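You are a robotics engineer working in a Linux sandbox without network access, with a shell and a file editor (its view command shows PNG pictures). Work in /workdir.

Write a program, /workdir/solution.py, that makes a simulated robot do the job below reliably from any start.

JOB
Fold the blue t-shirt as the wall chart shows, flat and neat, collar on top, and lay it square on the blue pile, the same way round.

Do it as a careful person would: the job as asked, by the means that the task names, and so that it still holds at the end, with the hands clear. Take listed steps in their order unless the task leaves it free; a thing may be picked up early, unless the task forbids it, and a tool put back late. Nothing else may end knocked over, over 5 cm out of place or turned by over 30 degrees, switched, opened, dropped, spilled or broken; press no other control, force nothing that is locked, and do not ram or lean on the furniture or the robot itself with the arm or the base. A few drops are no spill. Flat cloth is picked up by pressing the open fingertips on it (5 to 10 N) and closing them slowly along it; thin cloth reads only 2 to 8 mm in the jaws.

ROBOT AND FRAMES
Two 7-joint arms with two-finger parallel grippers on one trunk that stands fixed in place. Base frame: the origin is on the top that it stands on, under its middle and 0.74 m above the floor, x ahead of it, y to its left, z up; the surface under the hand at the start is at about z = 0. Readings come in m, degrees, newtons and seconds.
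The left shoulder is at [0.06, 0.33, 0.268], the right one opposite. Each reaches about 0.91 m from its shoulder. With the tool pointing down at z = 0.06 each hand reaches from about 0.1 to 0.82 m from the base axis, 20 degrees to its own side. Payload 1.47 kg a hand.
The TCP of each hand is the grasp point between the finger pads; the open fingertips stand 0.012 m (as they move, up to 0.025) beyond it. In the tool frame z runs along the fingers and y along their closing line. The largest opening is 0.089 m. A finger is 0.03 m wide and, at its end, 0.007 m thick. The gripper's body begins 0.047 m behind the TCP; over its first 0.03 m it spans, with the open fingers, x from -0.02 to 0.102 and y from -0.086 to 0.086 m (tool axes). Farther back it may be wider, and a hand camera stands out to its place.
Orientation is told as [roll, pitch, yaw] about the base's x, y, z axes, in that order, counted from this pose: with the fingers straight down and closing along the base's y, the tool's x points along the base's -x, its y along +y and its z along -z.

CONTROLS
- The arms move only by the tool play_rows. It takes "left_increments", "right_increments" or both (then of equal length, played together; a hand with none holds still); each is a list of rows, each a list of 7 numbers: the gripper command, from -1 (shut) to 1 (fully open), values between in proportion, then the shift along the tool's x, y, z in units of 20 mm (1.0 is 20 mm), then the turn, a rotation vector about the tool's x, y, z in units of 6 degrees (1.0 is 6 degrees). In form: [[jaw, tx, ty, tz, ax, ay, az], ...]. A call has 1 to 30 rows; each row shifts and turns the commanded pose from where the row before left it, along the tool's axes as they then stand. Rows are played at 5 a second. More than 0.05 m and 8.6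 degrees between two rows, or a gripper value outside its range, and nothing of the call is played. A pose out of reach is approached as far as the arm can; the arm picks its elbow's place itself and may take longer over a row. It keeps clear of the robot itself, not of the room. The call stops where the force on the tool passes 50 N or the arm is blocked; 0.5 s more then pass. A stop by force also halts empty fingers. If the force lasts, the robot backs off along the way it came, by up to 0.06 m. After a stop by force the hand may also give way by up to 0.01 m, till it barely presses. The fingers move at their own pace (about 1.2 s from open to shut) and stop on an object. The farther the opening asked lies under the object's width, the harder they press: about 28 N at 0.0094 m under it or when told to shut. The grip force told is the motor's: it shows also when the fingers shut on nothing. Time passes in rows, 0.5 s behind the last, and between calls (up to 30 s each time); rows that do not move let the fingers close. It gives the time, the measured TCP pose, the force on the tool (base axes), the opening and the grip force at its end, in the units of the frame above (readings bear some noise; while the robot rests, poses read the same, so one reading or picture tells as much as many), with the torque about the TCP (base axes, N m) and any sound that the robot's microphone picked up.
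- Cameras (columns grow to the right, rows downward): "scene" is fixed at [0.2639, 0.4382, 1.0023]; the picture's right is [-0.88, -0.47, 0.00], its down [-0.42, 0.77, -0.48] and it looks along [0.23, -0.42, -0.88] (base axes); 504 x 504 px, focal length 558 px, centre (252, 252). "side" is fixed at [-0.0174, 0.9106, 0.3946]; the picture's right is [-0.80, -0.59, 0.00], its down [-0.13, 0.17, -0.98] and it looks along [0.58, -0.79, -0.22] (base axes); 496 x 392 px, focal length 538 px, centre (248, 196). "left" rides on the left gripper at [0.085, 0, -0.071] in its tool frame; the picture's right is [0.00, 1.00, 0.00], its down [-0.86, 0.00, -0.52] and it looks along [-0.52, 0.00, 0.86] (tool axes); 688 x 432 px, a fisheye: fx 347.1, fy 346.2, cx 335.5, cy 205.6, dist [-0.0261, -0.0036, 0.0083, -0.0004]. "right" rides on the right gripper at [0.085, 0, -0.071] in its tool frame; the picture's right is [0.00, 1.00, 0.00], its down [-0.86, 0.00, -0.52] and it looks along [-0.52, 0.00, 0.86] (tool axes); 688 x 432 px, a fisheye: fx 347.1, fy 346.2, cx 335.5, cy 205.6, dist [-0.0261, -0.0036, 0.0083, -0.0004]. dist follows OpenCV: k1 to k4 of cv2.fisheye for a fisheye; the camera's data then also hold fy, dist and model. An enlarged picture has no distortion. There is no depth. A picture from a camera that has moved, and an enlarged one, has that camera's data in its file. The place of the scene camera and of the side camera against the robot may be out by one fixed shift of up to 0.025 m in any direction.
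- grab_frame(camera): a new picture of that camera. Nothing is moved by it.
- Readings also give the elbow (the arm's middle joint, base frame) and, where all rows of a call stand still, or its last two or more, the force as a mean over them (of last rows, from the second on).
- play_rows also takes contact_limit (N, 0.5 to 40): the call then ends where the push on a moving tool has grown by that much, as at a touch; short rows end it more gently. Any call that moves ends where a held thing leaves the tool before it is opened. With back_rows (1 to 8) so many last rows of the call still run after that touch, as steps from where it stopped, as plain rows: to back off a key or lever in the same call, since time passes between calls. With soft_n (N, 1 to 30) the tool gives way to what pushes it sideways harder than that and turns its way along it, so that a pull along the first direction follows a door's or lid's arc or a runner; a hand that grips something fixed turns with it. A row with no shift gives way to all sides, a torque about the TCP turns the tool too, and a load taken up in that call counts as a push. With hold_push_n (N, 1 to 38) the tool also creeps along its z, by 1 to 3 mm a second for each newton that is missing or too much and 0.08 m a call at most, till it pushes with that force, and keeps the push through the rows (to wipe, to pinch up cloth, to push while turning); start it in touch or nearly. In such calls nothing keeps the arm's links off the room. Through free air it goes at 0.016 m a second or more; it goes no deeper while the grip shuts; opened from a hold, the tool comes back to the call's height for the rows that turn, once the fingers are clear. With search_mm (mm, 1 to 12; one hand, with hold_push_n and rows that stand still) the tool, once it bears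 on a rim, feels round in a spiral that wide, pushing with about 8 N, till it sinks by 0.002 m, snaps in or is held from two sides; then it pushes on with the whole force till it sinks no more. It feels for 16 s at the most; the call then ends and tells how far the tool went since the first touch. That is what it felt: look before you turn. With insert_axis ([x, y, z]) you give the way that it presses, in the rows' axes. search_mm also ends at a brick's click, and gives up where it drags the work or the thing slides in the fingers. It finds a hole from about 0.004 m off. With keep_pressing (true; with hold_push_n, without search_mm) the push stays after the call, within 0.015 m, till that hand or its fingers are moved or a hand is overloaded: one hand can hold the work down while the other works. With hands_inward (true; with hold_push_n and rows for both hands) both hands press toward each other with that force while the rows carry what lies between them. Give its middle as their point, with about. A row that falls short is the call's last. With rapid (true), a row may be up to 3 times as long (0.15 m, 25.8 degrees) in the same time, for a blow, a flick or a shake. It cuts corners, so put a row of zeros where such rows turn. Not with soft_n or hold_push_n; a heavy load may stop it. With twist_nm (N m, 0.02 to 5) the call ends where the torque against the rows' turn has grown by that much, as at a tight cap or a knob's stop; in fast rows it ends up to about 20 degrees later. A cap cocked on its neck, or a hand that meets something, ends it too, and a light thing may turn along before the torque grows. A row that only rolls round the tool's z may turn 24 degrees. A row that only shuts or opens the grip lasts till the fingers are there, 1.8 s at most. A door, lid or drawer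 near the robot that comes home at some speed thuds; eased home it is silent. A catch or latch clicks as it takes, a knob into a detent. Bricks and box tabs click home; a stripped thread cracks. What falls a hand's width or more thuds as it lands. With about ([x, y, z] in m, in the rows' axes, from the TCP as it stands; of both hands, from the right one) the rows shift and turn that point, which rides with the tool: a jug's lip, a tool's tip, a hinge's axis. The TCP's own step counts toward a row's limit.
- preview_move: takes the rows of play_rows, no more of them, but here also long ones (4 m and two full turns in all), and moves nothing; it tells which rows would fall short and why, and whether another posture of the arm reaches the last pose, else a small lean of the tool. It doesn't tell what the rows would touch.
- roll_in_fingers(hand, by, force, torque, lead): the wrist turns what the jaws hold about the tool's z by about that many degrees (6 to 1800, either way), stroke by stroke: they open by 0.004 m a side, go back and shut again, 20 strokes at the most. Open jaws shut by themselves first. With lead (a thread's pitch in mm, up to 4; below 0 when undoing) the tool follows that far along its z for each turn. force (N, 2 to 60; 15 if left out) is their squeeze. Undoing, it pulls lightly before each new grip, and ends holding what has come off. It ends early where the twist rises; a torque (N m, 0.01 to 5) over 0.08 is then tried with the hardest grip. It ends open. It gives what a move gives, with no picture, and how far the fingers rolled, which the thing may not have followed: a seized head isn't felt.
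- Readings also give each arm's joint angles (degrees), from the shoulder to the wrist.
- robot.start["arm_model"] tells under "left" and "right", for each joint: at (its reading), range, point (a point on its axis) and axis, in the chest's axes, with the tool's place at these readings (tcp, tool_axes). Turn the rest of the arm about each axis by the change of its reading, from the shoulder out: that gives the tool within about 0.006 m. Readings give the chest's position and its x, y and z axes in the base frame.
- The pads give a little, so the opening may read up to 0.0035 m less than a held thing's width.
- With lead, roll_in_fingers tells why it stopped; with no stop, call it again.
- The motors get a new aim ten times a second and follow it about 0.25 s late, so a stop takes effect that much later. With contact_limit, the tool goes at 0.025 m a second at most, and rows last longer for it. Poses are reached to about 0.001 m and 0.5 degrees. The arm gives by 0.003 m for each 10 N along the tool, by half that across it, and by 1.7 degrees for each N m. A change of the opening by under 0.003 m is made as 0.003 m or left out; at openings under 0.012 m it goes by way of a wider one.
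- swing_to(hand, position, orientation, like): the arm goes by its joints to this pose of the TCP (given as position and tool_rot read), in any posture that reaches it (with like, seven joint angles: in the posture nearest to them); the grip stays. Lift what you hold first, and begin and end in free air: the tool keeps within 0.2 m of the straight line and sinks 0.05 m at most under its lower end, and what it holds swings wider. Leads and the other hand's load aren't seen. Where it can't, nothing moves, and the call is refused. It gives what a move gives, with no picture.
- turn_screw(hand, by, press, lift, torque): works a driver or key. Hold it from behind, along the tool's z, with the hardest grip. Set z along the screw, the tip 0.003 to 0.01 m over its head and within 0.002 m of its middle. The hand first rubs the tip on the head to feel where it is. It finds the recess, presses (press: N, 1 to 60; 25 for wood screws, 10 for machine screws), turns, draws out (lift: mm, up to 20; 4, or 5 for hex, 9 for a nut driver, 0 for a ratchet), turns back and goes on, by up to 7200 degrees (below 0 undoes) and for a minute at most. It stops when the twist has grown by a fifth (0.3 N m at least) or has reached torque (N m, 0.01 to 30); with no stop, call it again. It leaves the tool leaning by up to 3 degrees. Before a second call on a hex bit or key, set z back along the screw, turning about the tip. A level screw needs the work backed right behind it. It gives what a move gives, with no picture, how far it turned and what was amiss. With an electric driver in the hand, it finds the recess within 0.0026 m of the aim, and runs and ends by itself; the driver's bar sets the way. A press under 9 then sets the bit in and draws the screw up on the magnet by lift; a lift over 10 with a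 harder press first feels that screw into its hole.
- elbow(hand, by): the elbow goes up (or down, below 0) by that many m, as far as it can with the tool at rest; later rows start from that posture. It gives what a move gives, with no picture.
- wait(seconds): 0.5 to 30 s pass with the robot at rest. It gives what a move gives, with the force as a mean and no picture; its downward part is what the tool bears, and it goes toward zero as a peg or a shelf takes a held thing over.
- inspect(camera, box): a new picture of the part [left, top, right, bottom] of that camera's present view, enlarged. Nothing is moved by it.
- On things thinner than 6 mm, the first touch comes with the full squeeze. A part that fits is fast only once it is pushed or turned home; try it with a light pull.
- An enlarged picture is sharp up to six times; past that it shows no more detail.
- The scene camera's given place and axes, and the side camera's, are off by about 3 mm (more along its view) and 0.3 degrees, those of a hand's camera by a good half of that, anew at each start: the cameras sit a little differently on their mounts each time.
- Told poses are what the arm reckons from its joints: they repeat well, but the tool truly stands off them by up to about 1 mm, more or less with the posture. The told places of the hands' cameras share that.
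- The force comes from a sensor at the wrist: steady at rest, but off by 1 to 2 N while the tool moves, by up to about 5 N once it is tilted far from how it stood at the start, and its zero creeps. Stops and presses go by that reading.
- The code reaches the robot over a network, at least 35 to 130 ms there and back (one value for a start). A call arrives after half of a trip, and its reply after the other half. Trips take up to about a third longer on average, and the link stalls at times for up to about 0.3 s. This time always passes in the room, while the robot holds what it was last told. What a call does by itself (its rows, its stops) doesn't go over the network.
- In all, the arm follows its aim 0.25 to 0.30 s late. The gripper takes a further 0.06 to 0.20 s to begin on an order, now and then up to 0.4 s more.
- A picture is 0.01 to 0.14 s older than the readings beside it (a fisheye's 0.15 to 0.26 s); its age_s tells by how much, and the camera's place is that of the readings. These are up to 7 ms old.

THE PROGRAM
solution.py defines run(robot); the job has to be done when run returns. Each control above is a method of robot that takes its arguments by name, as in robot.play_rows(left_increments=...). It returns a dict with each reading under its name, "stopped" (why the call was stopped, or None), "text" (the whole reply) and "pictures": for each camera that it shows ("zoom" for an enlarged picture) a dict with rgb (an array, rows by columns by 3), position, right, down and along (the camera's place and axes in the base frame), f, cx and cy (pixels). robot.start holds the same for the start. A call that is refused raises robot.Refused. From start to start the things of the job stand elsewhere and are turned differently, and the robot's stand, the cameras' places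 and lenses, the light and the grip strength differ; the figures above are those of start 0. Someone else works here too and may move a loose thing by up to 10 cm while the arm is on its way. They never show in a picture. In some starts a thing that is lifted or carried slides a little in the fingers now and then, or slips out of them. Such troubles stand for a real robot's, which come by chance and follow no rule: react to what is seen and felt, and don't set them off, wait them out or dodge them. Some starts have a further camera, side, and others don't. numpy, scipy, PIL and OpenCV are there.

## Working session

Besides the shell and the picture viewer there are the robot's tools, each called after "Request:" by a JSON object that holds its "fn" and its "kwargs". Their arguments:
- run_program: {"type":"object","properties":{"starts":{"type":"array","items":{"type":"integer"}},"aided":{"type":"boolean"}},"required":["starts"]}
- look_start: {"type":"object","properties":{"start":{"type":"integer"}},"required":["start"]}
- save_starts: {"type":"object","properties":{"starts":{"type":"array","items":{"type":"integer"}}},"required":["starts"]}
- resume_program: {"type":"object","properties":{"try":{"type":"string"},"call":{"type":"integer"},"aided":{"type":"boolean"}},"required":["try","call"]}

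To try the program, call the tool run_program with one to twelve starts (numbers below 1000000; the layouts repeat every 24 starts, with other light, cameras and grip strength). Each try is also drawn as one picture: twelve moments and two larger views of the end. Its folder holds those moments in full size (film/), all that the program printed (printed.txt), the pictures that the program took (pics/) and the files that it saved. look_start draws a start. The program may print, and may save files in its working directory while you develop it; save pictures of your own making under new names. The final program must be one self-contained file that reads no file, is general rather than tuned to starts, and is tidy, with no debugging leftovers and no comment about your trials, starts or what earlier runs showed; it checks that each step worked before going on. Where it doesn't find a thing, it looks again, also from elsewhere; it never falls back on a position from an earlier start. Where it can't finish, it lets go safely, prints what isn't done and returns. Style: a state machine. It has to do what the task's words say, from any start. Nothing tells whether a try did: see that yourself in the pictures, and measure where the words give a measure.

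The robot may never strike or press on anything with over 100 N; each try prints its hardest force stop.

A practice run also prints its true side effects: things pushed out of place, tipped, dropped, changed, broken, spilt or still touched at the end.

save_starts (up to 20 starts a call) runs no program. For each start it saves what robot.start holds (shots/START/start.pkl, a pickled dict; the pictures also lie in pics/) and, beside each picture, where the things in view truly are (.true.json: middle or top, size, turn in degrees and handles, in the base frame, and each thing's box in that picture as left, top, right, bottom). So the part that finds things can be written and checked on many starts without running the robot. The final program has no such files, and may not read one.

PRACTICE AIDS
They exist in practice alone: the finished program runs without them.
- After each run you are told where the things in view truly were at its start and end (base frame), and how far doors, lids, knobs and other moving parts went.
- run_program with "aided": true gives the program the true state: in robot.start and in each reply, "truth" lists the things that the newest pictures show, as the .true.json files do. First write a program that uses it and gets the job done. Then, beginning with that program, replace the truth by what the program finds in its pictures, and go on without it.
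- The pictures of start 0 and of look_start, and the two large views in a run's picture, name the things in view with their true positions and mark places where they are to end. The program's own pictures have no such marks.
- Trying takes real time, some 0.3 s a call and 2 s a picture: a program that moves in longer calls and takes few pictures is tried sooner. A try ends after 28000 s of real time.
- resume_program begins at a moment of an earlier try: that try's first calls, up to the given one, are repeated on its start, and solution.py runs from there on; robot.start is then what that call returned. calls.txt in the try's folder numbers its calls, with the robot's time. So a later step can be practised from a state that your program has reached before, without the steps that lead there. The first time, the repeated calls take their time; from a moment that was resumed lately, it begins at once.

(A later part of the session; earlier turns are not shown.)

```bash
cd /workdir; cat lib/job4.py | head -520
```

```text
MOST_STEPS, MOST_MISHAPS = 60, 8
EYE_HEIGHT = 0.56
VANTAGES = (("left", (0.34, 0.18)), ("right", (0.34, -0.18)), ("left", (0.45, 0.35)), ("right", (0.5, -0.05)))
CLOTH_HEIGHTS = (0.01, 0.006, 0.006, 0.003)
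CREASES = np.array([0.085, 0.087])
SPANS = {"hem": (0.265, 0.283), "top": (0.4, 0.4), "side": (0.28, 0.28)}


class Job:
    """A state machine: each state is a method that does one step and returns the next state."""

    def __init__(self, robot):
        self.arms = Arms(robot)
        self.room = self.table = self.pile = None
        self.expected = None
        self.released = []
        self.done = [None, None]
        self.scores = []
        self.berthed = False
        self.misfits = []
        self.ruled_out = set()
        self.folds = ALL_FOLDS

    # Looking

    def pictures(self, hand, over):
        """Two pictures, ahead and down, from one point high above the table, and that point."""
        eye = np.array([*over, EYE_HEIGHT])
        if self.room is not None:
            near = length(GRID - SHOULDER[hand][:2])[..., 0] < 0.46
            spots = GRID[near & (self.room.from_tall > 0.13) & (GRID[..., 0] > 0.28) & (SIDE[hand] * GRID[..., 1] > 0.03)]
            if len(spots):
                eye[:2] = spots[np.argmin(length(spots - eye[:2]))]
        self.arms.rest()
        pictures = []
        for lean in (36, 8):
            self.arms.move({hand: [*(eye - tool_axes(0, (lean, 0)) @ CAMERA_ON_HAND), 0, lean, 0]}, rest=1)
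            pictures.append(self.arms.picture(hand))
        self.arms.rest()
        return pictures, np.array(pictures[-1]["position"])

    def follow_pile(self, pictures):
        self.pile = find_pile(View(pictures, PILE_TOP - 0.002), self.pile)
        if np.linalg.norm(self.pile[:2] - self.table.pile[:2]) > 0.025:
            log("PILE MOVED", self.table.pile, self.pile)  #DEV
            self.table = Table(self.room, self.pile)

    def look(self, over):
        """Find the pile and the shirt, from above the place over or else from elsewhere."""
        for hand, spot in (("left", over), *VANTAGES[1:]):
            pictures, eye = self.pictures(hand, spot)
            if self.done[-1] != "pile":
                self.follow_pile(pictures)
            self.view, self.hidden = View(pictures, CLOTH_HEIGHTS[len(self.folds)]), shadow_of(self.pile, eye)
            found = pieces(ndimage.binary_opening(self.view.cloth & ~self.hidden & (self.room.from_tall > -0.03)))
            if found and area(found[0]) > 0.004:
                break
        else:
            found = [filled(placed(rectangle(FOLDED - 0.04), self.pile))]
        self.shirt = Outline(found[0])
        self.ruled_out.clear()
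        self.note()  #DEV

    def note(self):  #DEV
        T = [t for t in self.arms.now.get('truth', []) if t['name'] == 'blue t-shirt']  #DEV
        log("LOOK", self.arms.n, "pile", self.pile, "area", round(self.shirt.area, 4), *([T[0]['own_corners'], T[0]['neck'], T[0]['lies_open'], T[0]['top_z']] if T else []))  #DEV

    def tip(self, pose, way, low=-1.0, high=1.0):
        """The point of the rim that stands out farthest this way in the frame pose, among those with x from low to high."""
        rim = local(self.shirt.pts, pose)
        return rim[np.argmax(rim @ unit(way) - ((rim[:, 0] < low) | (rim[:, 0] > high)))]

    def edge(self, pose, point, way):
        """Where the cloth ends on the line through point along way, in the frame pose."""
        off = local(self.shirt.pts, pose) - point
        return point + np.multiply(way, (off @ way)[np.argmax(off @ way - 10 * np.maximum(np.abs(off @ turned(way, 90)) - 0.004, 0))])

    def flank(self, pose, side, low, high):
        """How far the cloth reaches to one side, at every centimetre from low to high."""
        return np.array([side * self.edge(pose, (u, 0), (0, side))[1] for u in np.arange(low, high, 0.01)])

    def inward(self, point):
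        return unit(GRID[self.shirt.mask & (length(GRID - point)[..., 0] < 0.035)].mean(0) - point)

    def box(self, turn):
        """The cloth's upright box, headed about as turn: the pose of the middle of its near end, and its length and width."""
        turn += (cv2.minAreaRect(self.shirt.pts.astype(np.float32))[2] - turn + 45) % 90 - 45
        low, high = np.percentile(local(self.shirt.pts, [0, 0, turn]), [1, 99], axis=0)
        pose = np.array([*turned([low[0], 0], turn), turn])
        left, right = (np.median(self.flank(pose, side, 0.02, max(high[0] - low[0] - 0.05, 0.03))) for side in (1, -1))
        return np.array([*placed((0, (left - right) / 2), pose), turn]), np.array([high[0] - low[0], left + right])

    def on_pile(self, point):
        return bool(np.all(np.abs(local(point, self.pile)) < FOLDED / 2))

    # Choosing and doing

    def choose(self, options, least=-0.5):
        """The best of the options (score, paths, ...) that the arms can carry out, or None."""
        for option in sorted(options, key=lambda option: -option[0])[:16]:
            if option[0] > least and self.arms.can(option[1]):
                return option
        return None

    def choose_way(self, ways):
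        option = self.choose([(spare, paths) for paths, spare in ways], -0.008)
        log("   way", np.round(most(ways), 3), option and (np.round(option[0], 3), *[np.round(q[[0, -1], 3:]).tolist() for q in option[1].values()]))  #DEV
        return option and option[1]

    def step(self, name):
        if len(self.done) > MOST_STEPS or self.done.count("recover") >= MOST_MISHAPS:
            raise Unfinished("the shirt does not lie neatly folded on the pile after many attempts")
        self.done.append(name)
        self.berthed = False

    def instead_of(self, state, other):
        """The state to go on with when no way was found for a state: the other one or, if that has none either, starting afresh."""
        self.ruled_out.add(state)
        return self.string_out if other in self.ruled_out else other

    def transfer(self, paths, legs, way, wipe, gap=0.024, thick=THIN):
        """Take the cloth, carry it through the legs (stages, ease, step) of the paths and let go; tells whether it stayed in the hands."""
        self.arms.take(paths, thick)
        for stages, ease, step in legs:
            self.arms.carry(paths, stages, ease=ease, step=step)
        del self.room.barred[:1]
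        self.released = [q[-1, :2] for q in paths.values()]
        while wipe > 0 and not room_to_leave(self.room, {hand: q[-1] + [*way * wipe, 0, 0, 0, 0] for hand, q in paths.items()}):
            wipe = max(wipe - 0.007, 0)
        return self.arms.let_go(paths, way, wipe, gap)

    def lay(self, paths, frame):
        self.folds = ALL_FOLDS
        self.transfer(paths, [(slice(2, 4), 5, 0.045), (slice(4, None), 3, 0.04)], -toward(frame[2]), 0.02 * (len(paths) - 1))
        self.look(placed((0.2, 0), frame))

    def check(self):
        """The state that tests the shirt, by the folds made so far."""
        return self.judge if self.folds == ALL_FOLDS else self.check_folds if self.folds else self.check_packet

    def prospect(self, folds):
        return self.table.prospect(self.pose[None], folds)[0]

    # States: finding the shirt and getting it flat

    def survey(self):
        """Map the table with both hand cameras and find the pile and the shirt."""
        views = []
        for count, (hand, spot) in enumerate(VANTAGES):
            pictures, _ = self.pictures(hand, spot)
            views.append(View(pictures))
            self.room = Room(views)
            self.pile = find_pile(View(pictures, PILE_TOP - 0.002), self.pile)
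            if count and self.pile is not None:
                break
        else:
            raise Unfinished("no blue pile was found, so the shirt was left as it lay")
        self.table = Table(self.room, self.pile)
        self.look(VANTAGES[0][1])
        return self.judge

    def judge(self):
        """Tell from the outline how the shirt lies, and what it needs next."""
        self.folds = ALL_FOLDS
        fits = self.shirt.find(SHIRT) if self.shirt.area > 0.065 else []
        score, self.pose = fits[0] if fits else (0.0, None)
        self.scores.append(score)
        if score < 0.245:
            span = length(self.shirt.pts[::4, None] - self.shirt.pts[::4]).max()
            log("JUDGE unknown", fits[:1], round(span, 3))  #DEV
            strung = [name == "string" for name in self.done[:-6:-1] + [None]].index(False)
            return self.spread if span > (np.inf, 0.465, 0.465, 0.42, 0.3, 0)[strung] else self.string_out
        ink = local(GRID[self.shirt.mask & (self.view.gold | self.view.red)], self.pose)
        on_chest = np.all(np.abs(ink - WORD - [0.015, 0]) < [0.055, 0.06], 1).sum()
        self.face_up = bool(on_chest > 40 and on_chest > 0.7 * len(ink))
        self.sure = len(ink) > 40 or score > 0.68
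        if not self.sure and self.expected is not None and abs(wrap(self.expected[0][2] - self.pose[2])) < 45:
            self.face_up, self.sure = self.expected[1], True
        self.hems = {side: self.tip(self.pose, (-1, side)) for side in (1, -1)}
        self.sleeves = {side: self.tip(self.pose, (0.2, side), low=0.22) for side in (1, -1)}
        self.hem_miss = {side: np.linalg.norm(self.hems[side] - HEM * [1, side]) for side in (1, -1)}
        match, (u, v) = self.shirt.match(SHIRT, self.pose, 0.012), SHIRT.pts.T
        match = np.maximum(match, 0.8 * (u < 0.4) * grown(self.hidden | ~self.view.seen, 0.004)[cell(placed(SHIRT.pts, self.pose))])
        parts = [match[part].mean() for part in (u < 0.004, (u < 0.23) & (v > 0.15), (u < 0.23) & (v < -0.15), u > 0.405)]
        reach = min(abs(self.sleeves[side][1]) for side in (1, -1))
        collar_miss = 0.0 if self.done[-1] == "draw" else abs(np.mean([self.tip(self.pose, (1, 0.2 * side))[1] for side in (1, -1)]))
        self.hem_clear = min(parts[:3]) > 0.85 and max(self.hem_miss.values()) < 0.016
        ease = np.clip((len(self.misfits) - 1) // 2, 0, 3)
        log("JUDGE", round(score, 2), self.pose, "up" if self.face_up else "down", self.sure, len(ink), "parts", np.round(parts, 2), "hems", *self.hems.values(), "sleeves", *self.sleeves.values(), "collar", round(collar_miss, 3))  #DEV
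        flat = (min(parts[:3]) > 0.7 - 0.08 * ease and parts[3] > 0.7 and max(self.hem_miss.values()) < 0.035 + 0.004 * ease
                and reach > 0.175 - 0.007 * ease and collar_miss < 0.01 + 0.004 * ease)
        if self.berthed and not flat:
            self.misfits.append((self.done[-1], self.pose))
        if flat and not self.face_up:
            shortfall = self.table.berths[ALL_FOLDS][1][0] - self.prospect(ALL_FOLDS)
            log("   shortfall", round(shortfall, 3))  #DEV
            if shortfall < 0.025 + 0.04 * ease or self.berthed or self.done[-1] == "draw":
                return self.fold_side
        return self.relay

    def string_out(self):
        """Lift the shirt by one tip and lay it out in a line, so that another tip comes to lie at the far end."""
        rim, mask = self.shirt.pts, self.shirt.mask
        sharp = 1 - ndimage.gaussian_filter(mask.astype(np.float32), 0.014 / CELL)[cell(rim)]
        sharp += 0.6 * length(rim - self.shirt.middle)[:, 0] - 0.3 * (distance_to(self.hidden)[cell(rim)] < 0.04) - 0.3 * (self.room.from_tall[cell(rim)] < 0.07)
        if self.released:
            sharp += 4 * np.min([length(rim - point)[:, 0] for point in self.released], 0)
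        self.step("string")
        self.scores = []
        stages = lay_stages(0.5, 0.01)
        shape = [(0, -0.03), (0.25, -0.08), (0.5, -0.05), (0.5, 0.05), (0.25, 0.08), (0, 0.03)]
        spots = {hand: self.table.spots(shape, -SIDE[hand] * np.arange(30, 151, 10.0), [(hand, stages[0, :2], 0.7), (hand, (0, 0), 0.74)]) for hand in HANDS}
        for _ in range(8):
            tip = rim[np.argmax(sharp)]
            inward = self.inward(tip)
            point = tip + 0.02 * inward
            pinch = pinch_at(point, (0, 0), PILE_TOP + 0.04) if self.on_pile(point) else pinch_at(point, inward, 0.005)
            first = np.array([*pinch, [*self.shirt.middle, 0.28]])
            options = []
            for hand, (frames, fit) in spots.items():
                p = np.concatenate([np.broadcast_to(first, (len(frames), 3, 3)), in_frames(frames, stages)], 1)
                bearing = bearing_of(hand, p, np.zeros(p.shape[:-1] + (2,)))
                turn = heading(inward) + 90 + (bearing - bearing[:, 1:2]) * (np.arange(6) > 1)
                again = graspable(self.room, np.c_[frames[:, :2] + 0.24 * toward(frames[:, 2]), frames[:, 2] + 90], (0, SIDE[hand] * 0.23), 0.0)
                for paths, spare in lone_paths(self.room, hand, p, turn, sides=ANY_SIDE):
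                    score = overall(spare, fit, again) - 3e-5 * np.abs(np.abs(frames[:, 2]) - 90) + 0.002 * SIDE[hand]
                    options += [(score[k], {hand: paths[hand][k]}, frames[k]) for k in np.argsort(-score)[[0, len(score) // 8]]]
            if option := self.choose(options):
                break
            sharp[length(rim - tip)[:, 0] < 0.05] -= 10
        else:
            raise Unfinished("no hand can reach the shirt")
        _, paths, frame = option
        log("STRING", *paths, tip, frame, round(option[0], 3))  #DEV
        self.expected = None
        self.lay(paths, frame)
        return self.judge

    def can_take(self, ends, inward, sides):
        left, right = (np.array(pinch_at(end, way)) for end, way in zip(ends, inward))
        return most(pair_paths(self.room, left, right, np.full(2, line_of(heading(ends[0] - ends[1]))), sides=sides)) > 0.003

    def lay_spots(self, shape, half, side):
        """Frames in which cloth of this shape can be laid from two points 2 * half apart, and its room in them."""
        ends = ((lay_stages(shape[:, 0].max())[0, 0], 0.8), (0, 0.82))
        reached = [(hand, (x, side * SIDE[hand] * half), far) for hand in HANDS for x, far in ends]
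        return self.table.spots(shape * [1, side], np.arange(0, 201, 10.0) - 90 * side, reached, keep=8)

    def lay_options(self, ends, inward, hang, side, frames, *wishes, span=0.0, sides=ANY_SIDE):
        """Ways to lift the cloth by two ends and draw it down flat in one of the frames, the left hand on this side of its x.

        The hands move at least span apart. They may be turned by any of the sides, but best shut across the line between them.
        """
        width, middle, line = np.linalg.norm(ends[0] - ends[1]), ends.mean(0), line_of(heading(ends[0] - ends[1]))
        shares = np.array([0, 0, 0.3, 1, 1, 1])
        first = [[*middle, 0.003], [*middle, 0.003], [*(middle + 0.7 * (self.shirt.middle - middle)), 0.6 * hang]]
        middles = np.concatenate([np.broadcast_to(first, (len(frames), 3, 3)), in_frames(frames, lay_stages(hang))], 1)
        lines = line + (line_of(frames[:, 2:] + 90 * side) - line) * shares
        out = np.dstack([toward(lines) * (width + max(span - width, 0) * shares[:, None]) / 2, 0 * lines])
        left, right = middles + out, middles - out
< truncated lines 263-275 >
...e shirt by the two ends of the line that it lies in, and lay it down spread."""
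        rim = self.shirt.pts[::2]
        tips = rim[list(np.unravel_index(np.argmax(length(rim[:, None] - rim)), (len(rim), len(rim))))]
        inward = np.array([self.inward(tip) for tip in tips])
        ends = tips + 0.02 * inward
        half = np.linalg.norm(tips[0] - tips[1]) / 2
        shape = np.array([(-0.02, -half), (0.31, -0.14), (0.31, 0.14), (-0.02, half)])
        options = [option for order in ([0, 1], [1, 0]) if self.can_take(ends[order], inward[order], ANY_SIDE) for side in (1, -1)
                   for option in self.lay_options(ends[order], inward[order], 0.31, side, *self.lay_spots(shape, half, side))]
        if not (option := self.choose(options)):
            return self.string_out
        score, paths, frame = option
        log("RELAY spread", *ends, frame, round(score, 3))  #DEV
        self.step("spread")
        self.expected = None
        self.lay(paths, frame)
        return self.judge

    def grips(self):
        """The pairs of tips that the shirt could be lifted by, the best first, each with a cost: how little it promises."""
        score = self.scores[-1]
        sleeve_miss = {side: np.linalg.norm(self.sleeves[side] - SLEEVE * [1, side]) for side in (1, -1)}
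        hem_span = np.linalg.norm(self.hems[1] - self.hems[-1])
        pairs = [(-0.015 + 1.5 * sum(self.hem_miss.values()) + 0.1 * (not 0.28 < hem_span < 0.34) + 0.05 * (score < 0.5 and not self.hem_clear), "hem", self.hems[1], self.hems[-1]),
                 (0.5 * sum(sleeve_miss.values()) + (0.06 if score > 0.62 else -0.03), "top", self.sleeves[1], self.sleeves[-1])]
        pairs += [(self.hem_miss[side] + 0.5 * sleeve_miss[side], "side", self.hems[side], self.sleeves[side]) for side in (1, -1)]
        grips = []
        for cost, name, *tips in pairs:
            tips = placed(tips, self.pose)
            again = all(any(np.linalg.norm(tip - point) < 0.06 for point in self.released) for tip in tips)
            if np.linalg.norm(tips[0] - tips[1]) > 0.18:
                grips.append((cost + 0.12 * (again and score < 0.8 and not (name == "hem" and self.hem_clear)) + 0.025 * self.done[-4:].count(name), name, tips))
        return sorted(grips, key=lambda grip: grip[0])

    def relay_options(self, name, ends, inward, sides):
        """Ways to lay the shirt down again from these two ends: anywhere or, if it comes to lie face down, in a berth."""
        hold = Hold(*local(ends, self.pose))
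        shape = np.maximum(hold(shape_with(ALL_FOLDS) if name == "hem" else WHOLE), [-0.02, -1])
        berths, worth = (best[:160] for best in self.table.berths[ALL_FOLDS])
        worth = worth - worth[0] + 0.03 - 0.015 * sum(np.abs(wrap(berths[:, 2] - pose[2])) < 25 for grip, pose in self.misfits if grip == name)
        width = np.linalg.norm(ends[0] - ends[1])
        span = max(width, np.clip(width + 0.006, *SPANS[name]))
        for side in (1, -1):
            face_up = self.face_up != (hold.sense * side < 0)
            frames, fit = self.lay_spots(shape, span / 2, side)
            corner = (0.017, (BODY - 0.017) * (1 if face_up else -1))
            plans = [(False, frames, fit, np.maximum(graspable(self.room, hold.laid(frames, side), corner, BODY), -0.08))]
            if name != "top" and not face_up:
                plans.append((True, hold.frames(berths, side), worth, worth))
            for final, *plan in plans:
                found = self.lay_options(ends, inward, shape[:, 0].max(), side, *plan, span=span, sides=sides)
                log("   option", name, side, final, round(found[0][0], 3), found[0][2])  #DEV
                for score, paths, frame in found:
                    yield score - 0.06 * (name != "top" and not final), paths, frame, name, final, (hold.laid(frame, side), face_up)

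    def relay(self):
        """Lift the shirt by the best pair of corners and lay it again, flatter, and at last face down in a berth."""
        scores = self.scores
        if len(scores) > 13 or len(scores) > 2 and not self.hem_clear and max(scores[-2:]) < min(max(scores[:-2]) + 0.05, 0.5):
            return self.string_out
        options = []
        for cost, name, tips in self.grips():
            if options and 0.04 - cost < max(option[0] for option in options) - 0.02:
                break
            log("   grip", name, round(cost, 3))  #DEV
            inward = np.array([self.inward(tip) for tip in tips])
            ends, sides = tips + 0.024 * inward, HEM_SIDES if name == "hem" else ANY_SIDE
            for order in ([0, 1], [1, 0]):
                if self.can_take(ends[order], inward[order], sides):
                    options += [(score - cost, *rest) for score, *rest in self.relay_options(name, ends[order], inward[order], sides)]
        if not (option := self.choose(options, -0.6)):
            return self.instead_of(self.relay, self.draw) if scores[-1] > 0.5 else self.string_out
        score, paths, frame, name, final, expected = option
        log("RELAY", name + "*" * final, paths["left"][1, :2], paths["right"][1, :2], frame, round(score, 3), "expect", expected, "turns", *[np.round(q[[0, -1], 3:]).tolist() for q in paths.values()])  #DEV
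        self.step(name)
        self.berthed = final
        self.expected = expected if self.sure else None
        self.lay(paths, frame)
        return self.judge

    # States: folding

    def side_options(self, side):
        """Ways to take one side by hem and sleeve and to lay it over, so that the shirt gets the pile's width."""
        hem = self.tip(self.pose, (-0.5, side), high=0.06) * [1, side] + [0.017, -SIDE_BITE]
        sleeve = self.tip(self.pose, (0, side), 0.27, 0.35) * [1, side] - [0, SIDE_BITE + 0.004]
        creases, tops = CREASES, (0.016, 0.018)
        if -side not in self.folds:
            made = [np.median(self.flank(self.pose, -side, low, low + 0.1)) for low in (0.02, 0.26)]
            creases, tops = CREASES + np.clip(0.6 * (CREASES - [0, 0.003] - made), -0.006, 0.006), (0.016, 0.025)
        slack = [0.003, 0.005 if sleeve[1] > 0.19 else -0.004]
        for v in np.arange(sleeve[1], min(sleeve[1], 0.165) - 0.001, -0.01):
            ways = side_fold(self.room, self.pose, side, (hem, (sleeve[0], v)), 2 * creases - [BODY - SIDE_BITE, v] + slack, tops)
            if most(ways) > 0.005:
                break
        onward = self.prospect(without(self.folds, side))
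        log("   side", side, hem, sleeve, round(v, 3), creases, np.round([most(ways), onward], 3))  #DEV
        return [(0.55 * min(spare, 0.022) + 0.05 * spare + onward, paths, side) for paths, spare in ways if spare > -0.005]

    def fold_side(self):
        """Fold one side in with its sleeve."""
        option = self.choose([option for side in without(self.folds, HEM_FOLD) for option in self.side_options(side)], -np.inf)
        if not option:
            return self.draw
        _, paths, side = option
        log("FOLD side", side, round(option[0], 3), *[np.round(q[[0, -1], 3:]).tolist() for q in paths.values()])  #DEV
        self.step("fold")
        self.transfer(paths, [(slice(2, None), 2, 0.03)], toward(self.pose[2] - 90 * side), 0.025, gap=0.028)
        self.folds, self.scores = without(self.folds, side), []
        self.look(middle_of(self.pose))
        return self.check_folds

    def check_folds(self):
        """Find the partly folded shirt near its last pose; go on with it if the sides folded so far lie straight along their creases."""
        self.released, self.expected = [], None
        was = self.pose  #DEV
        open_sides = without(self.folds, HEM_FOLD)
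        pattern = Pattern(shape_with(self.folds)[1:])
        fits = [self.shirt.settle(pattern, self.pose + [dx, dy, 0]) for dx in (-0.02, 0, 0.02) for dy in (-0.02, 0, 0.02)]
        self.pose = max(fits, key=lambda fit: self.shirt.score(pattern, fit))
        if open_sides:
            self.pose = self.shirt.settle(pattern, self.pose, open_sides[0] * pattern.pts[:, 1] > 0.01 - CREASE)
        flanks = [self.flank(self.pose, side, 0.02, 0.385) for side in (1, -1) if side not in self.folds]
        size = self.box(self.pose[2])[1]
        log("CHECK", self.folds, self.pose, "moved", local(self.pose[:2], was), size, round(float(self.shirt.score(pattern, self.pose)), 2), *[np.round(f[::4] * 1000).astype(int) for f in flanks])  #DEV
        if np.abs(np.percentile(flanks, [15, 100], axis=1) - CREASE).max() > 0.024 or size[0] < LENGTH - 0.04 or not open_sides and abs(size[1] - 2 * CREASE) > 0.018:
            return self.judge
        return self.fold_side if open_sides else self.fold_hem

    def draw(self):
        """Slide the shirt, by its leading edge, to where the next step can be made."""
        give_up = self.instead_of(self.draw, self.relay if self.folds == ALL_FOLDS else self.string_out)
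        if self.done[-5:] == ["draw"] * 5:
            return give_up
        shape, options = shape_with(self.folds), []
        for (way, points), worth in zip(leading_edges(self.folds), self.table.draws(self.pose[None], self.folds, 0.01)[:, 0]):
            best = np.argsort(-worth)[:40]
            targets = self.table.berths[self.folds][0][best]
            halfway = self.pose + np.c_[targets[:, :2] - self.pose[:2], wrap(targets[:, 2] - self.pose[2])] / 2
            worth = worth[best] + np.minimum(self.table.fit(shape, halfway) + 0.01, 0)
            grips = [self.edge(self.pose, point, way) - np.multiply(way, HEM_BITE) for point in points]
            for paths, spare in draw_ways(self.room, self.pose, targets, grips, way):
                score = worth + 0.2 * np.minimum(spare, 0.02) - (spare < 0)
                options += [(score[k], {hand: q[k] for hand, q in paths.items()}, targets[k], way) for k in np.argsort(-score)[[0, 5]]]
        if not (option := self.choose(options)):
            return give_up
        score, paths, target, way = option
        log("DRAW", way, self.pose, target, round(score, 3))  #DEV
        self.step("draw")
        self.transfer(paths, [(slice(2, None), 2, 0.025)], turned(way, target[2]), 0.022)
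        self.pose, self.expected = target, (target, self.face_up)
        self.look(placed(shape.mean(0), target))
        return self.check()

    def fold_hem(self):
        """Fold the hem up to the collar."""
        pose, size = self.box(self.pose[2])
        starts = [self.edge(pose, (0, side * (np.median(self.flank(pose, side, 0.015, 0.06)) - HEM_INSET)), (-1, 0)) + [HEM_BITE, 0] for side in (1, -1)]
        across = np.subtract(*(np.median(self.flank(pose, side, size[0] - 0.12, size[0] - 0.05)) for side in (1, -1))) / 2
        end = np.clip(2 * size[0] - LENGTH, size[0] - 0.012, size[0] + 0.003)
        if not (paths := self.choose_way(hem_fold(self.room, pose, starts, (end, across)))):
            return self.draw
        log("FOLD hem", size, *starts, round(end, 3), round(across, 3))  #DEV
        self.step("fold")
        self.transfer(paths, [(slice(2, None), 2, 0.035)], toward(pose[2]), 0.025, gap=0.02)
        self.pose, self.folds = pose, ()
        self.look(placed((FOLD_AT + PACKET[0] / 2, 0), pose))
        return self.check_packet

    def check_packet(self):
        """Find the folded shirt; go on with it if it is square and of the right size."""
        self.released, self.expected = [], None
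        fold, self.size = self.box(self.pose[2])
        out = np.max(np.abs(local(self.shirt.pts, fold) - [self.size[0] / 2, 0]) - self.size / 2)
        fill = self.shirt.area / self.size.prod()
        log("PACKET", fold, "at", local(fold[:2], self.pose), self.size, "out", round(out, 3), "fill", round(fill, 3))  #DEV
        self.pose = np.array([*placed((-FOLD_AT, 0), fold), fold[2]])
        if np.abs(self.size - PACKET).max() > 0.02 or out > 0.014 or fill < 0.88 or self.on_pile(self.shirt.middle):
            return self.judge
        return self.onto_pile

    def onto_pile(self):
        """Turn the folded shirt over onto the pile."""
        self.follow_pile(self.pictures("right", self.pile[:2])[0])
        starts = [self.edge(self.pose, (FOLD_AT, side * (self.size[1] / 2 - PACKET_INSET)), (-1, 0)) + [PACKET_BITE, 0] for side in (1, -1)]
        if not (paths := self.choose_way(turn_over(self.room, self.pose, self.pile, self.size, starts))):
            return self.draw
        log("TURN", self.pose, self.pile)  #DEV
        self.step("pile")
        if self.transfer(paths, [(slice(2, None), 4, 0.048)], -toward(self.pile[2]), 0.008, gap=0.022, thick=0.005):
            return self.check_pile
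        self.look(self.shirt.middle)
        return self.check_packet

    def check_pile(self):
        """Measure how the shirt lies on the pile; if it is off or a layer sticks out, take it down to fold it anew.

        While many steps are left, a layer may stick out only as far as the chart allows.
        """
        view = View(self.pictures("right", self.pile[:2])[0], STACK_TOP)
        self.shirt = Outline(pieces(view.cloth & (length(GRID - self.pile[:2])[..., 0] < 0.25))[0])
        overhang = np.max(np.abs(local(self.shirt.pts, self.pile)) - FOLDED / 2)
        log("END", [t for t in self.arms.now.get('truth', []) if 't-shirt' in t['name']])  #DEV
        for pose in prints(view) or prints(View(self.pictures("left", self.pile[:2])[0], STACK_TOP)):
            off = np.r_[local(pose[:2], self.pile) - PRINT_ON_PILE, wrap(pose[2] - self.pile[2])]
            flanks = np.array([self.flank(self.pile + [0, 0, off[2] / 2], side, -0.09, 0.085) for side in (1, -1)])
            bulge = np.max(flanks.max(1) - np.median(flanks, 1))
            log("ONPILE", off, "overhang", round(overhang, 4), "bulge", round(bulge, 4), *np.round(flanks * 1000).astype(int))  #DEV
            if np.all(np.abs(off) < [0.026, 0.025, 10]) and overhang < 0.023 and bulge < np.interp(len(self.done), (15, 35), (0.0105, 0.015)):
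                return None
        if len(self.done) > MOST_STEPS - 20:
            raise Unfinished("the shirt lies on the pile, but not neatly enough")
        self.look(self.pile[:2])
        return self.string_out

    def recover(self, faults):
        """Let go of whatever is held and look anew; the next step keeps clear of the grips that went wrong."""
        self.arms.let_go([hand for hand in HANDS if self.arms.gap[hand] < OPEN] or HANDS)
        self.room.barred += faults
        self.released = []
        self.look(self.shirt.middle)
        self.step("recover")
        return self.check()


def run(robot):
    job = Job(robot)
    state = job.survey
    try:
        while state:
            try:
                state = state()
            except Mishap as mishap:
                log("MISHAP", mishap)  #DEV
                state = job.recover(mishap.args)
    except Unfinished as reason:
        print("Not done:", reason)
        log("UNFINISHED", reason)  #DEV
    except Exception: import traceback; log(traceback.format_exc()); raise  #DEV
```

```bash
cd /workdir; cat lib/moves.py
```

```text
ANY_SIDE, HEM_SIDES = (0, 90, 180, 270), (0, 180, -30, 30, 150, 210)
HEM_FOLD = 0
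ALL_FOLDS = (1, -1, HEM_FOLD)
CREASE = 0.088
PACKET = np.array([0.208, 0.183])
FOLD_AT = 0.243
SIDE_BITE, HEM_BITE, PACKET_BITE = 0.018, 0.022, 0.032
PACKET_GAP, PACKET_TILT = 0.054, 10.0
HEM_INSET, PACKET_INSET = 0.015, 0.025
TAUT = 0.002
DRAW_LAG = 0.012
IMPOSSIBLE = -0.5


def in_frames(frames, pts):
    """Points (stage, 3) of each of the frames (..., 3) in the base frame."""
    pts = np.asarray(pts, float)
    xy = frames[..., None, :2] + turned(pts[:, :2], frames[..., 2:])
    return np.concatenate([xy, np.broadcast_to(pts[:, 2:], xy.shape[:-1] + (1,))], -1)


def pinch_at(point, inward, z=0.003, gap=GAP):
    """The two stages of a pinch at this point that sweeps the cloth inward."""
    return [(*np.subtract(point, np.multiply(inward, gap / 2)), z), (*point, z)]


def lay_stages(hang, drag=0.04):
    """The way of a hand that lays cloth of this length down along x, ending at the origin."""
    return np.array([(hang + drag + 0.02, 0, hang + 0.02), (0.05, 0, 0.035), (0, 0, 0.012)])


def cover(polygon):
    """Points on the rim of a shape and inside it."""
    rim = resample(np.asarray(polygon, float), 0.035, closed=True)
    return np.vstack([rim, polygon, (rim[::2] + rim.mean(0)) / 2, (3 * rim[1::2] + rim.mean(0)) / 4, rim.mean(0)])


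def overall(must, *wishes):
    """One score from the room that a move leaves and the room left for what is to follow."""
    terms = np.minimum([must, *wishes], 0.03)
    return terms.min(0) + 0.1 * terms.sum(0) - (must < 0.003)


def graspable(room, frames, point, middle):
    """The room left with the left hand pinching at this point of the frames, toward x = middle, and the right one at its mirror image."""
    stages = np.array(pinch_at(point, unit([middle - point[0], -point[1]])))
    left, right = (in_frames(frames, stages * [1, side, 1]) for side in (1, -1))
    return most(pair_paths(room, left, right, frames[..., 2:] + 90 * np.sign(point[1]), sides=HEM_SIDES))


def either_hand(room, a, b, line, lean=UPRIGHT):
    """Ways for the hands along a and b, whichever takes which; line is the heading from b to a."""
    line = line + np.zeros(a.shape[:-1])
    return pair_paths(room, a, b, line, lean) + pair_paths(room, b, a, line + 180, lean)


def side_fold(room, poses, side, starts=((0.02, BODY - SIDE_BITE), (0.31, 0.18)), ends=(0.042, -0.012), tops=(0.016, 0.018)):
    """Ways to take one side of the shirt by hem and sleeve, at starts, and to lay it over as far as ends, at the heights tops."""
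    arcs = []
    for (u, v), end, top in zip(starts, ends, tops):
        rise = 0.35 * (v - end)
        over = [(u, side * (v + share * (end - v)), z) for share, z in ((0.33, 0.003 + rise), (0.67, top + rise), (1, top))]
        arcs.append(in_frames(poses, pinch_at((u, side * v), (0, -side)) + over))
    return either_hand(room, arcs[1], arcs[0], poses[..., 2:])


def scooping(room, poses, arcs, most):
    """The lean along the poses that sets the outer fingers on the table when the inner ones stand on cloth, as far as the wall allows."""
    from_wall = np.min([room.from_tall[cell(arc[..., :1, :])] for arc in arcs], 0)
    return toward(poses[..., 2:]) * ((np.arange(arcs[0].shape[-2]) < 3) * np.clip((from_wall - 0.08) * 400, 0, most))[..., None]


def hem_fold(room, poses, starts=((HEM_BITE, CREASE - HEM_INSET), (HEM_BITE, HEM_INSET - CREASE)), end=(LENGTH, 0.0)):
    """Ways to take the hem by its corners, at starts, and to lay its middle on end."""
    half = (starts[0][1] - starts[1][1]) / 2 + TAUT
    arcs = []
    for (u, v), side in zip(starts, (1, -1)):
        far, to = end[0] - u, end[1] + side * half
        over = [(u + 0.004, v + side * TAUT, 0.022), (u + 0.42 * far, (v + to) / 2, 0.42 * far), (u + 0.58 * far, (v + to) / 2, 0.42 * far),
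                (end[0] - 0.03, to, 0.044), (end[0], to, 0.014)]
        arcs.append(in_frames(poses, pinch_at((u, v), (1, 0), 0.004) + over))
    lean = scooping(room, poses, arcs, 7)
    back = toward(poses[..., 2:]) * np.array([0, 0, 0, 0, 10, 25, 25])[:, None]
    return either_hand(room, *arcs, poses[..., 2:] + 90, lean) + [(paths, spare - 0.003) for paths, spare in either_hand(room, *arcs, poses[..., 2:] + 90, lean + back)]


def turn_over(room, poses, pile, size=PACKET, starts=[(FOLD_AT + PACKET_BITE, side * (CREASE - PACKET_INSET)) for side in (1, -1)]):
    """Ways to lift the folded shirt by its fold, at starts, and to lay it face up on the pile, drawing it a little toward the fold."""
    hang = size[0] + 0.026 - PACKET_BITE
    high = hang + PILE_TOP + 0.035
    rest, drag = -0.083, 0.04
    poses, pile = np.broadcast_arrays(poses, pile)
    arcs = []
    for (u, v), side in zip(starts, (1, -1)):
        wide = v + side * TAUT
        up = pinch_at((u, v), (1, 0), 0.004, PACKET_GAP) + [(u + 0.01, wide, 0.025), (u + 0.55 * hang, wide, 0.7 * hang), (u + 0.75 * hang, wide, high)]
        down = [(rest + hang + drag, -wide, high), (rest + hang + drag - 0.02, -wide, PILE_TOP + hang - 0.01),
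                (rest + drag + 0.03, -wide, PILE_TOP + 0.054), (rest, -wide, PILE_TOP + 0.014)]
        arcs.append(np.concatenate([in_frames(poses, up), in_frames(pile, down)], -2))
    lines = np.where(np.arange(9) < 5, line_of(poses[..., 2:] - 90), line_of(pile[..., 2:] + 90))
    ways = []
    for aside, cap in ((0, AMPLE), (12, 0.002)):
        lean = scooping(room, poses, arcs, PACKET_TILT) + aside * toward(pile[..., 2:] - 90) * (np.arange(9) > 4)[:, None]
        for paths, spare in pair_paths(room, *arcs[::-1], lines, lean):
            askew = np.max([np.abs(q[..., -1, 3] - q[..., 0, 3] - lines[..., -1] + lines[..., 0]) for q in paths.values()], 0)
            ways.append((paths, np.minimum(np.minimum(spare, cap + 0.01 * spare), AMPLE - 0.002 * askew)))
    return ways


def draw_ways(room, pose, targets, grips, way):
    """Ways to slide the cloth from pose to targets by the two points grips of its edge that faces along way."""
    middle = np.array([LENGTH / 2, 0])
    shares, heights = np.array([0, 0, 0.03, 0.5, 0.97, 1]), np.array([0.004, 0.004, 0.014, 0.014, 0.014, 0.01])
    ahead = np.outer([GAP / 2, 0, 0, DRAW_LAG, DRAW_LAG, DRAW_LAG], way)
    turn = pose[2] + shares * wrap(targets[:, 2:] - pose[2])
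    centre = placed(middle, pose) + shares[:, None] * (targets[:, None, :2] + turned(middle, targets[:, 2:]) - placed(middle, pose))
    a, b = (np.dstack([centre + turned(grip + ahead - middle, turn), heights + 0 * turn]) for grip in np.asarray(grips))
    return either_hand(room, a, b, turn + heading(np.subtract(*grips)))


def middle_of(poses):
    return poses[..., :2] + LENGTH / 2 * toward(poses[..., 2])


def merit(ways, enough=0.022):
    """What a step is worth, from the room that its best way leaves: 0 at best."""
    spare = most(ways)
    return np.where(spare < -0.004, IMPOSSIBLE, 0.6 * np.minimum(spare - enough, 0) + 10 * np.minimum(spare - 0.004, 0))


def without(folds, fold):
    return tuple(other for other in folds if other != fold)


def shape_with(folds):
    """The shirt's outline while these folds are still to be made: a side (1 is along its y, -1 against it) or the hem."""
    if not folds:
        return rectangle(PACKET) + [FOLD_AT + PACKET[0] / 2, 0]
    return np.clip(WHOLE, [0, -0.205 if -1 in folds else -CREASE], [LENGTH, 0.205 if 1 in folds else CREASE])


class Hold:
    """The shirt as it hangs from two points of its pattern: x runs down, y toward the left hand's point."""

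    def __init__(self, left, right):
        self.middle, self.across = (left + right) / 2, unit(left - right)
        self.sense = np.sign((np.array([LENGTH / 2, 0]) - self.middle) @ turned(self.across, -90))
        self.down = turned(self.across, -90) * self.sense

    def __call__(self, pts):
        return (pts - self.middle) @ np.array([self.down, self.across]).T

    def laid(self, frames, side):
        """Poses of the pattern once it is laid in the frames, the left hand on this side of their x."""
        origin = frames[..., :2] + turned(self(np.zeros(2)) * [1, side], frames[..., 2])
        return np.concatenate([origin, wrap(frames[..., 2:] + heading([self.down[0], side * self.across[0]]))], -1)

    def frames(self, poses, side):
        """The frames in which to lay the shirt for its pattern to get these poses."""
        own = self.laid(np.zeros(3), side)
        turn = poses[..., 2] - own[2]
        return np.concatenate([poses[..., :2] - turned(own[:2], turn), turn[..., None]], -1)


def leading_edges(folds):
    """The ways that the shirt can be drawn, each with the two points of its rim that it is taken by."""
    if not folds:
        return [((-1, 0), [(FOLD_AT, side * (CREASE - PACKET_INSET)) for side in (1, -1)]),
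                *(((0, side), [(FOLD_AT + u, side * CREASE) for u in (0.17, 0.022)]) for side in (1, -1))]
    wide = {side: BODY if side in folds else CREASE for side in (1, -1)}
    return [((-1, 0), [(0, side * (wide[side] - HEM_INSET)) for side in (1, -1)]),
            ((1, 0), [(0.41, side * min(wide[side] - HEM_INSET, 0.11)) for side in (1, -1)]),
            *(((0, side), [(0.31, side * 0.2) if side in folds else (0.35, side * CREASE), (0.02, side * wide[side])]) for side in (1, -1))]


class Table:
    """Where cloth can lie, and the berths: poses from which the shirt can be folded and turned onto the pile.

    berths holds, for each set of folds still to be made, poses and their worth, the best first. The worth is 0 at best and falls
    with every tight move and every draw on the way to the pile.
    """

    def __init__(self, room, pile):
        self.room, self.pile = room, pile
        room.put_pile(placed(rectangle(FOLDED + 0.015), pile))
        self.home = np.array([0.36, 0.05])
        self.berths, self.berth_holds = {}, {}
        for folds in ((), (HEM_FOLD,), (1, HEM_FOLD), (-1, HEM_FOLD), ALL_FOLDS):
            reached = [(hand, (u, 0), 0.7) for hand in HANDS for u in (shape_with(folds)[:, 0].min(), 0.31)]
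            poses, _ = self.spots(shape_with(folds), np.arange(60, 301, 10.0), reached, keep=50)
            worth = np.concatenate([self.worth(part, folds) for part in np.array_split(poses, 1 + len(poses) // 200)])
            order = np.argsort(-worth)
            kept = np.r_[order[:200], order[200::4]]
            poses, worth, holds = poses[kept], worth[kept], self.holds(poses[kept], folds)
            for _ in range(3):
                self.berths[folds], self.berth_holds[folds] = (poses, worth), holds
                worth = np.maximum(worth, (self.draws(poses, folds).max(-1) + holds).max(0))
            best = np.argsort(-worth)
            self.berths[folds], self.berth_holds[folds] = (poses[best], worth[best]), holds[:, best]
            log("BERTHS", folds, len(poses), *[f"{poses[k]} {worth[k]:.3f} |" for k in best[[0, 20, -1]]])  #DEV
        self.home = middle_of(self.berths[ALL_FOLDS][0][0])

    def snug(self, poses, folds):
        fit = self.fit(shape_with(folds), poses)
        return 1.5 * (np.minimum(fit, 0.01) - 0.01) + 0.1 * (fit - 0.03)

    def worth(self, poses, folds):
        """What these poses are worth if the next fold, or the turn onto the pile, is made in them."""
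        if not folds:
            return merit(turn_over(self.room, poses, self.pile)) + self.snug(poses, folds)
        merits = []
        for fold in without(folds, HEM_FOLD) or folds:
            merits.append(merit(side_fold(self.room, poses, fold) if fold != HEM_FOLD else hem_fold(self.room, poses)))
            if (possible := merits[-1] > IMPOSSIBLE).any():
                merits[-1][possible] += self.prospect(poses[possible], without(folds, fold))
        return np.max(merits, 0) + self.snug(poses, folds)

    def prospect(self, poses, folds):
        """What these poses are worth if the shirt may first be drawn elsewhere."""
        return np.maximum(self.worth(poses, folds), (self.draws(poses, folds).max(-1) + self.holds(poses, folds)).max(0))

    def holds(self, poses, folds):
        """The merit of taking the shirt in these poses by each of its leading edges."""
        merits = []
        for way, points in leading_edges(folds):
            a, b = (in_frames(poses, pinch_at(point - np.multiply(way, HEM_BITE), np.negative(way))) for point in points)
            merits.append(merit(either_hand(self.room, a, b, poses[:, 2:] + heading(np.subtract(*points))), 0.008))
        return np.array(merits)

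    def draws(self, poses, folds, leeway=0.0):
        """The worth of drawing the shirt by each leading edge from each of the poses to each berth. No part may be pushed by over leeway."""
        (berths, worth), shape = self.berths[folds], shape_with(folds)
        corners = np.c_[(shape.min(0) + shape.max(0)) / 2 + rectangle(np.ptp(shape, axis=0)), np.zeros(4)]
        moves = turned(in_frames(berths, corners)[..., :2] - in_frames(poses, corners)[:, None, :, :2], -poses[:, 2, None, None])
        far, turn = length(moves)[..., 0], np.abs(wrap(berths[:, 2] - poses[:, 2:]))
        left = worth + self.snug(berths, folds) - (0.012 if folds else 0.02) - 0.03 * far.mean(-1) - 2e-4 * turn
        left -= (turn > 42 + 400 * leeway) | (far.max(-1) < 0.03)
        worths = []
        for (way, _), holds in zip(leading_edges(folds), self.berth_holds[folds]):
            pushed = np.maximum(0.5 * far - 0.008 - moves @ way, 0).max(-1)
            worths.append(left + holds - 0.005 * (way[0] > 0) - pushed - (pushed > leeway))
        return np.array(worths)

    def fit(self, shape, frames):
        """The room that a shape has in each of the frames, less a little for lying far from the best berth."""
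        off = length(frames[..., :2] + turned(np.mean(shape, 0), frames[..., 2]) - self.home)[..., 0]
        return np.minimum(self.room.free[cell(frames[..., None, :2] + turned(cover(shape), frames[..., 2:]))].min(-1), 0.03) - 0.1 * np.maximum(off - 0.12, 0)

    def spots(self, shape, headings, reached, keep=10):
        """For each heading the frames in which a shape has most room, and that room.

        reached lists hands, the points of the frame that they have to get to, and how far they may stretch for it.
        """
        xy = GRID[::10, ::10][self.room.free[::10, ::10] > 0]
        frames = np.concatenate([np.broadcast_to(xy, (len(headings), *xy.shape)), np.broadcast_to(np.reshape(headings, (-1, 1, 1)), (len(headings), len(xy), 1))], -1)
        fit = rank = np.array([self.fit(shape, row) for row in frames])
        for hand, point, far in reached:
            p = frames[..., :2] + turned(point, frames[..., 2])
            d = length(p - SHOULDER[hand][:2])[..., 0]
            rank = np.min([rank, 0.5 * (far - d), d - 0.12, length(p)[..., 0] - 0.07, self.room.from_tall[cell(p)] - 0.025], 0)
        rank = rank - 0.03 * length(frames[..., :2] + turned(np.mean(shape, 0), frames[..., 2]) - self.home)[..., 0]
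        best = np.arange(len(headings))[:, None], np.argsort(-rank, 1)[:, :keep]
        good = rank[best] > rank.max() - 0.07
        return frames[best][good], fit[best][good]
```

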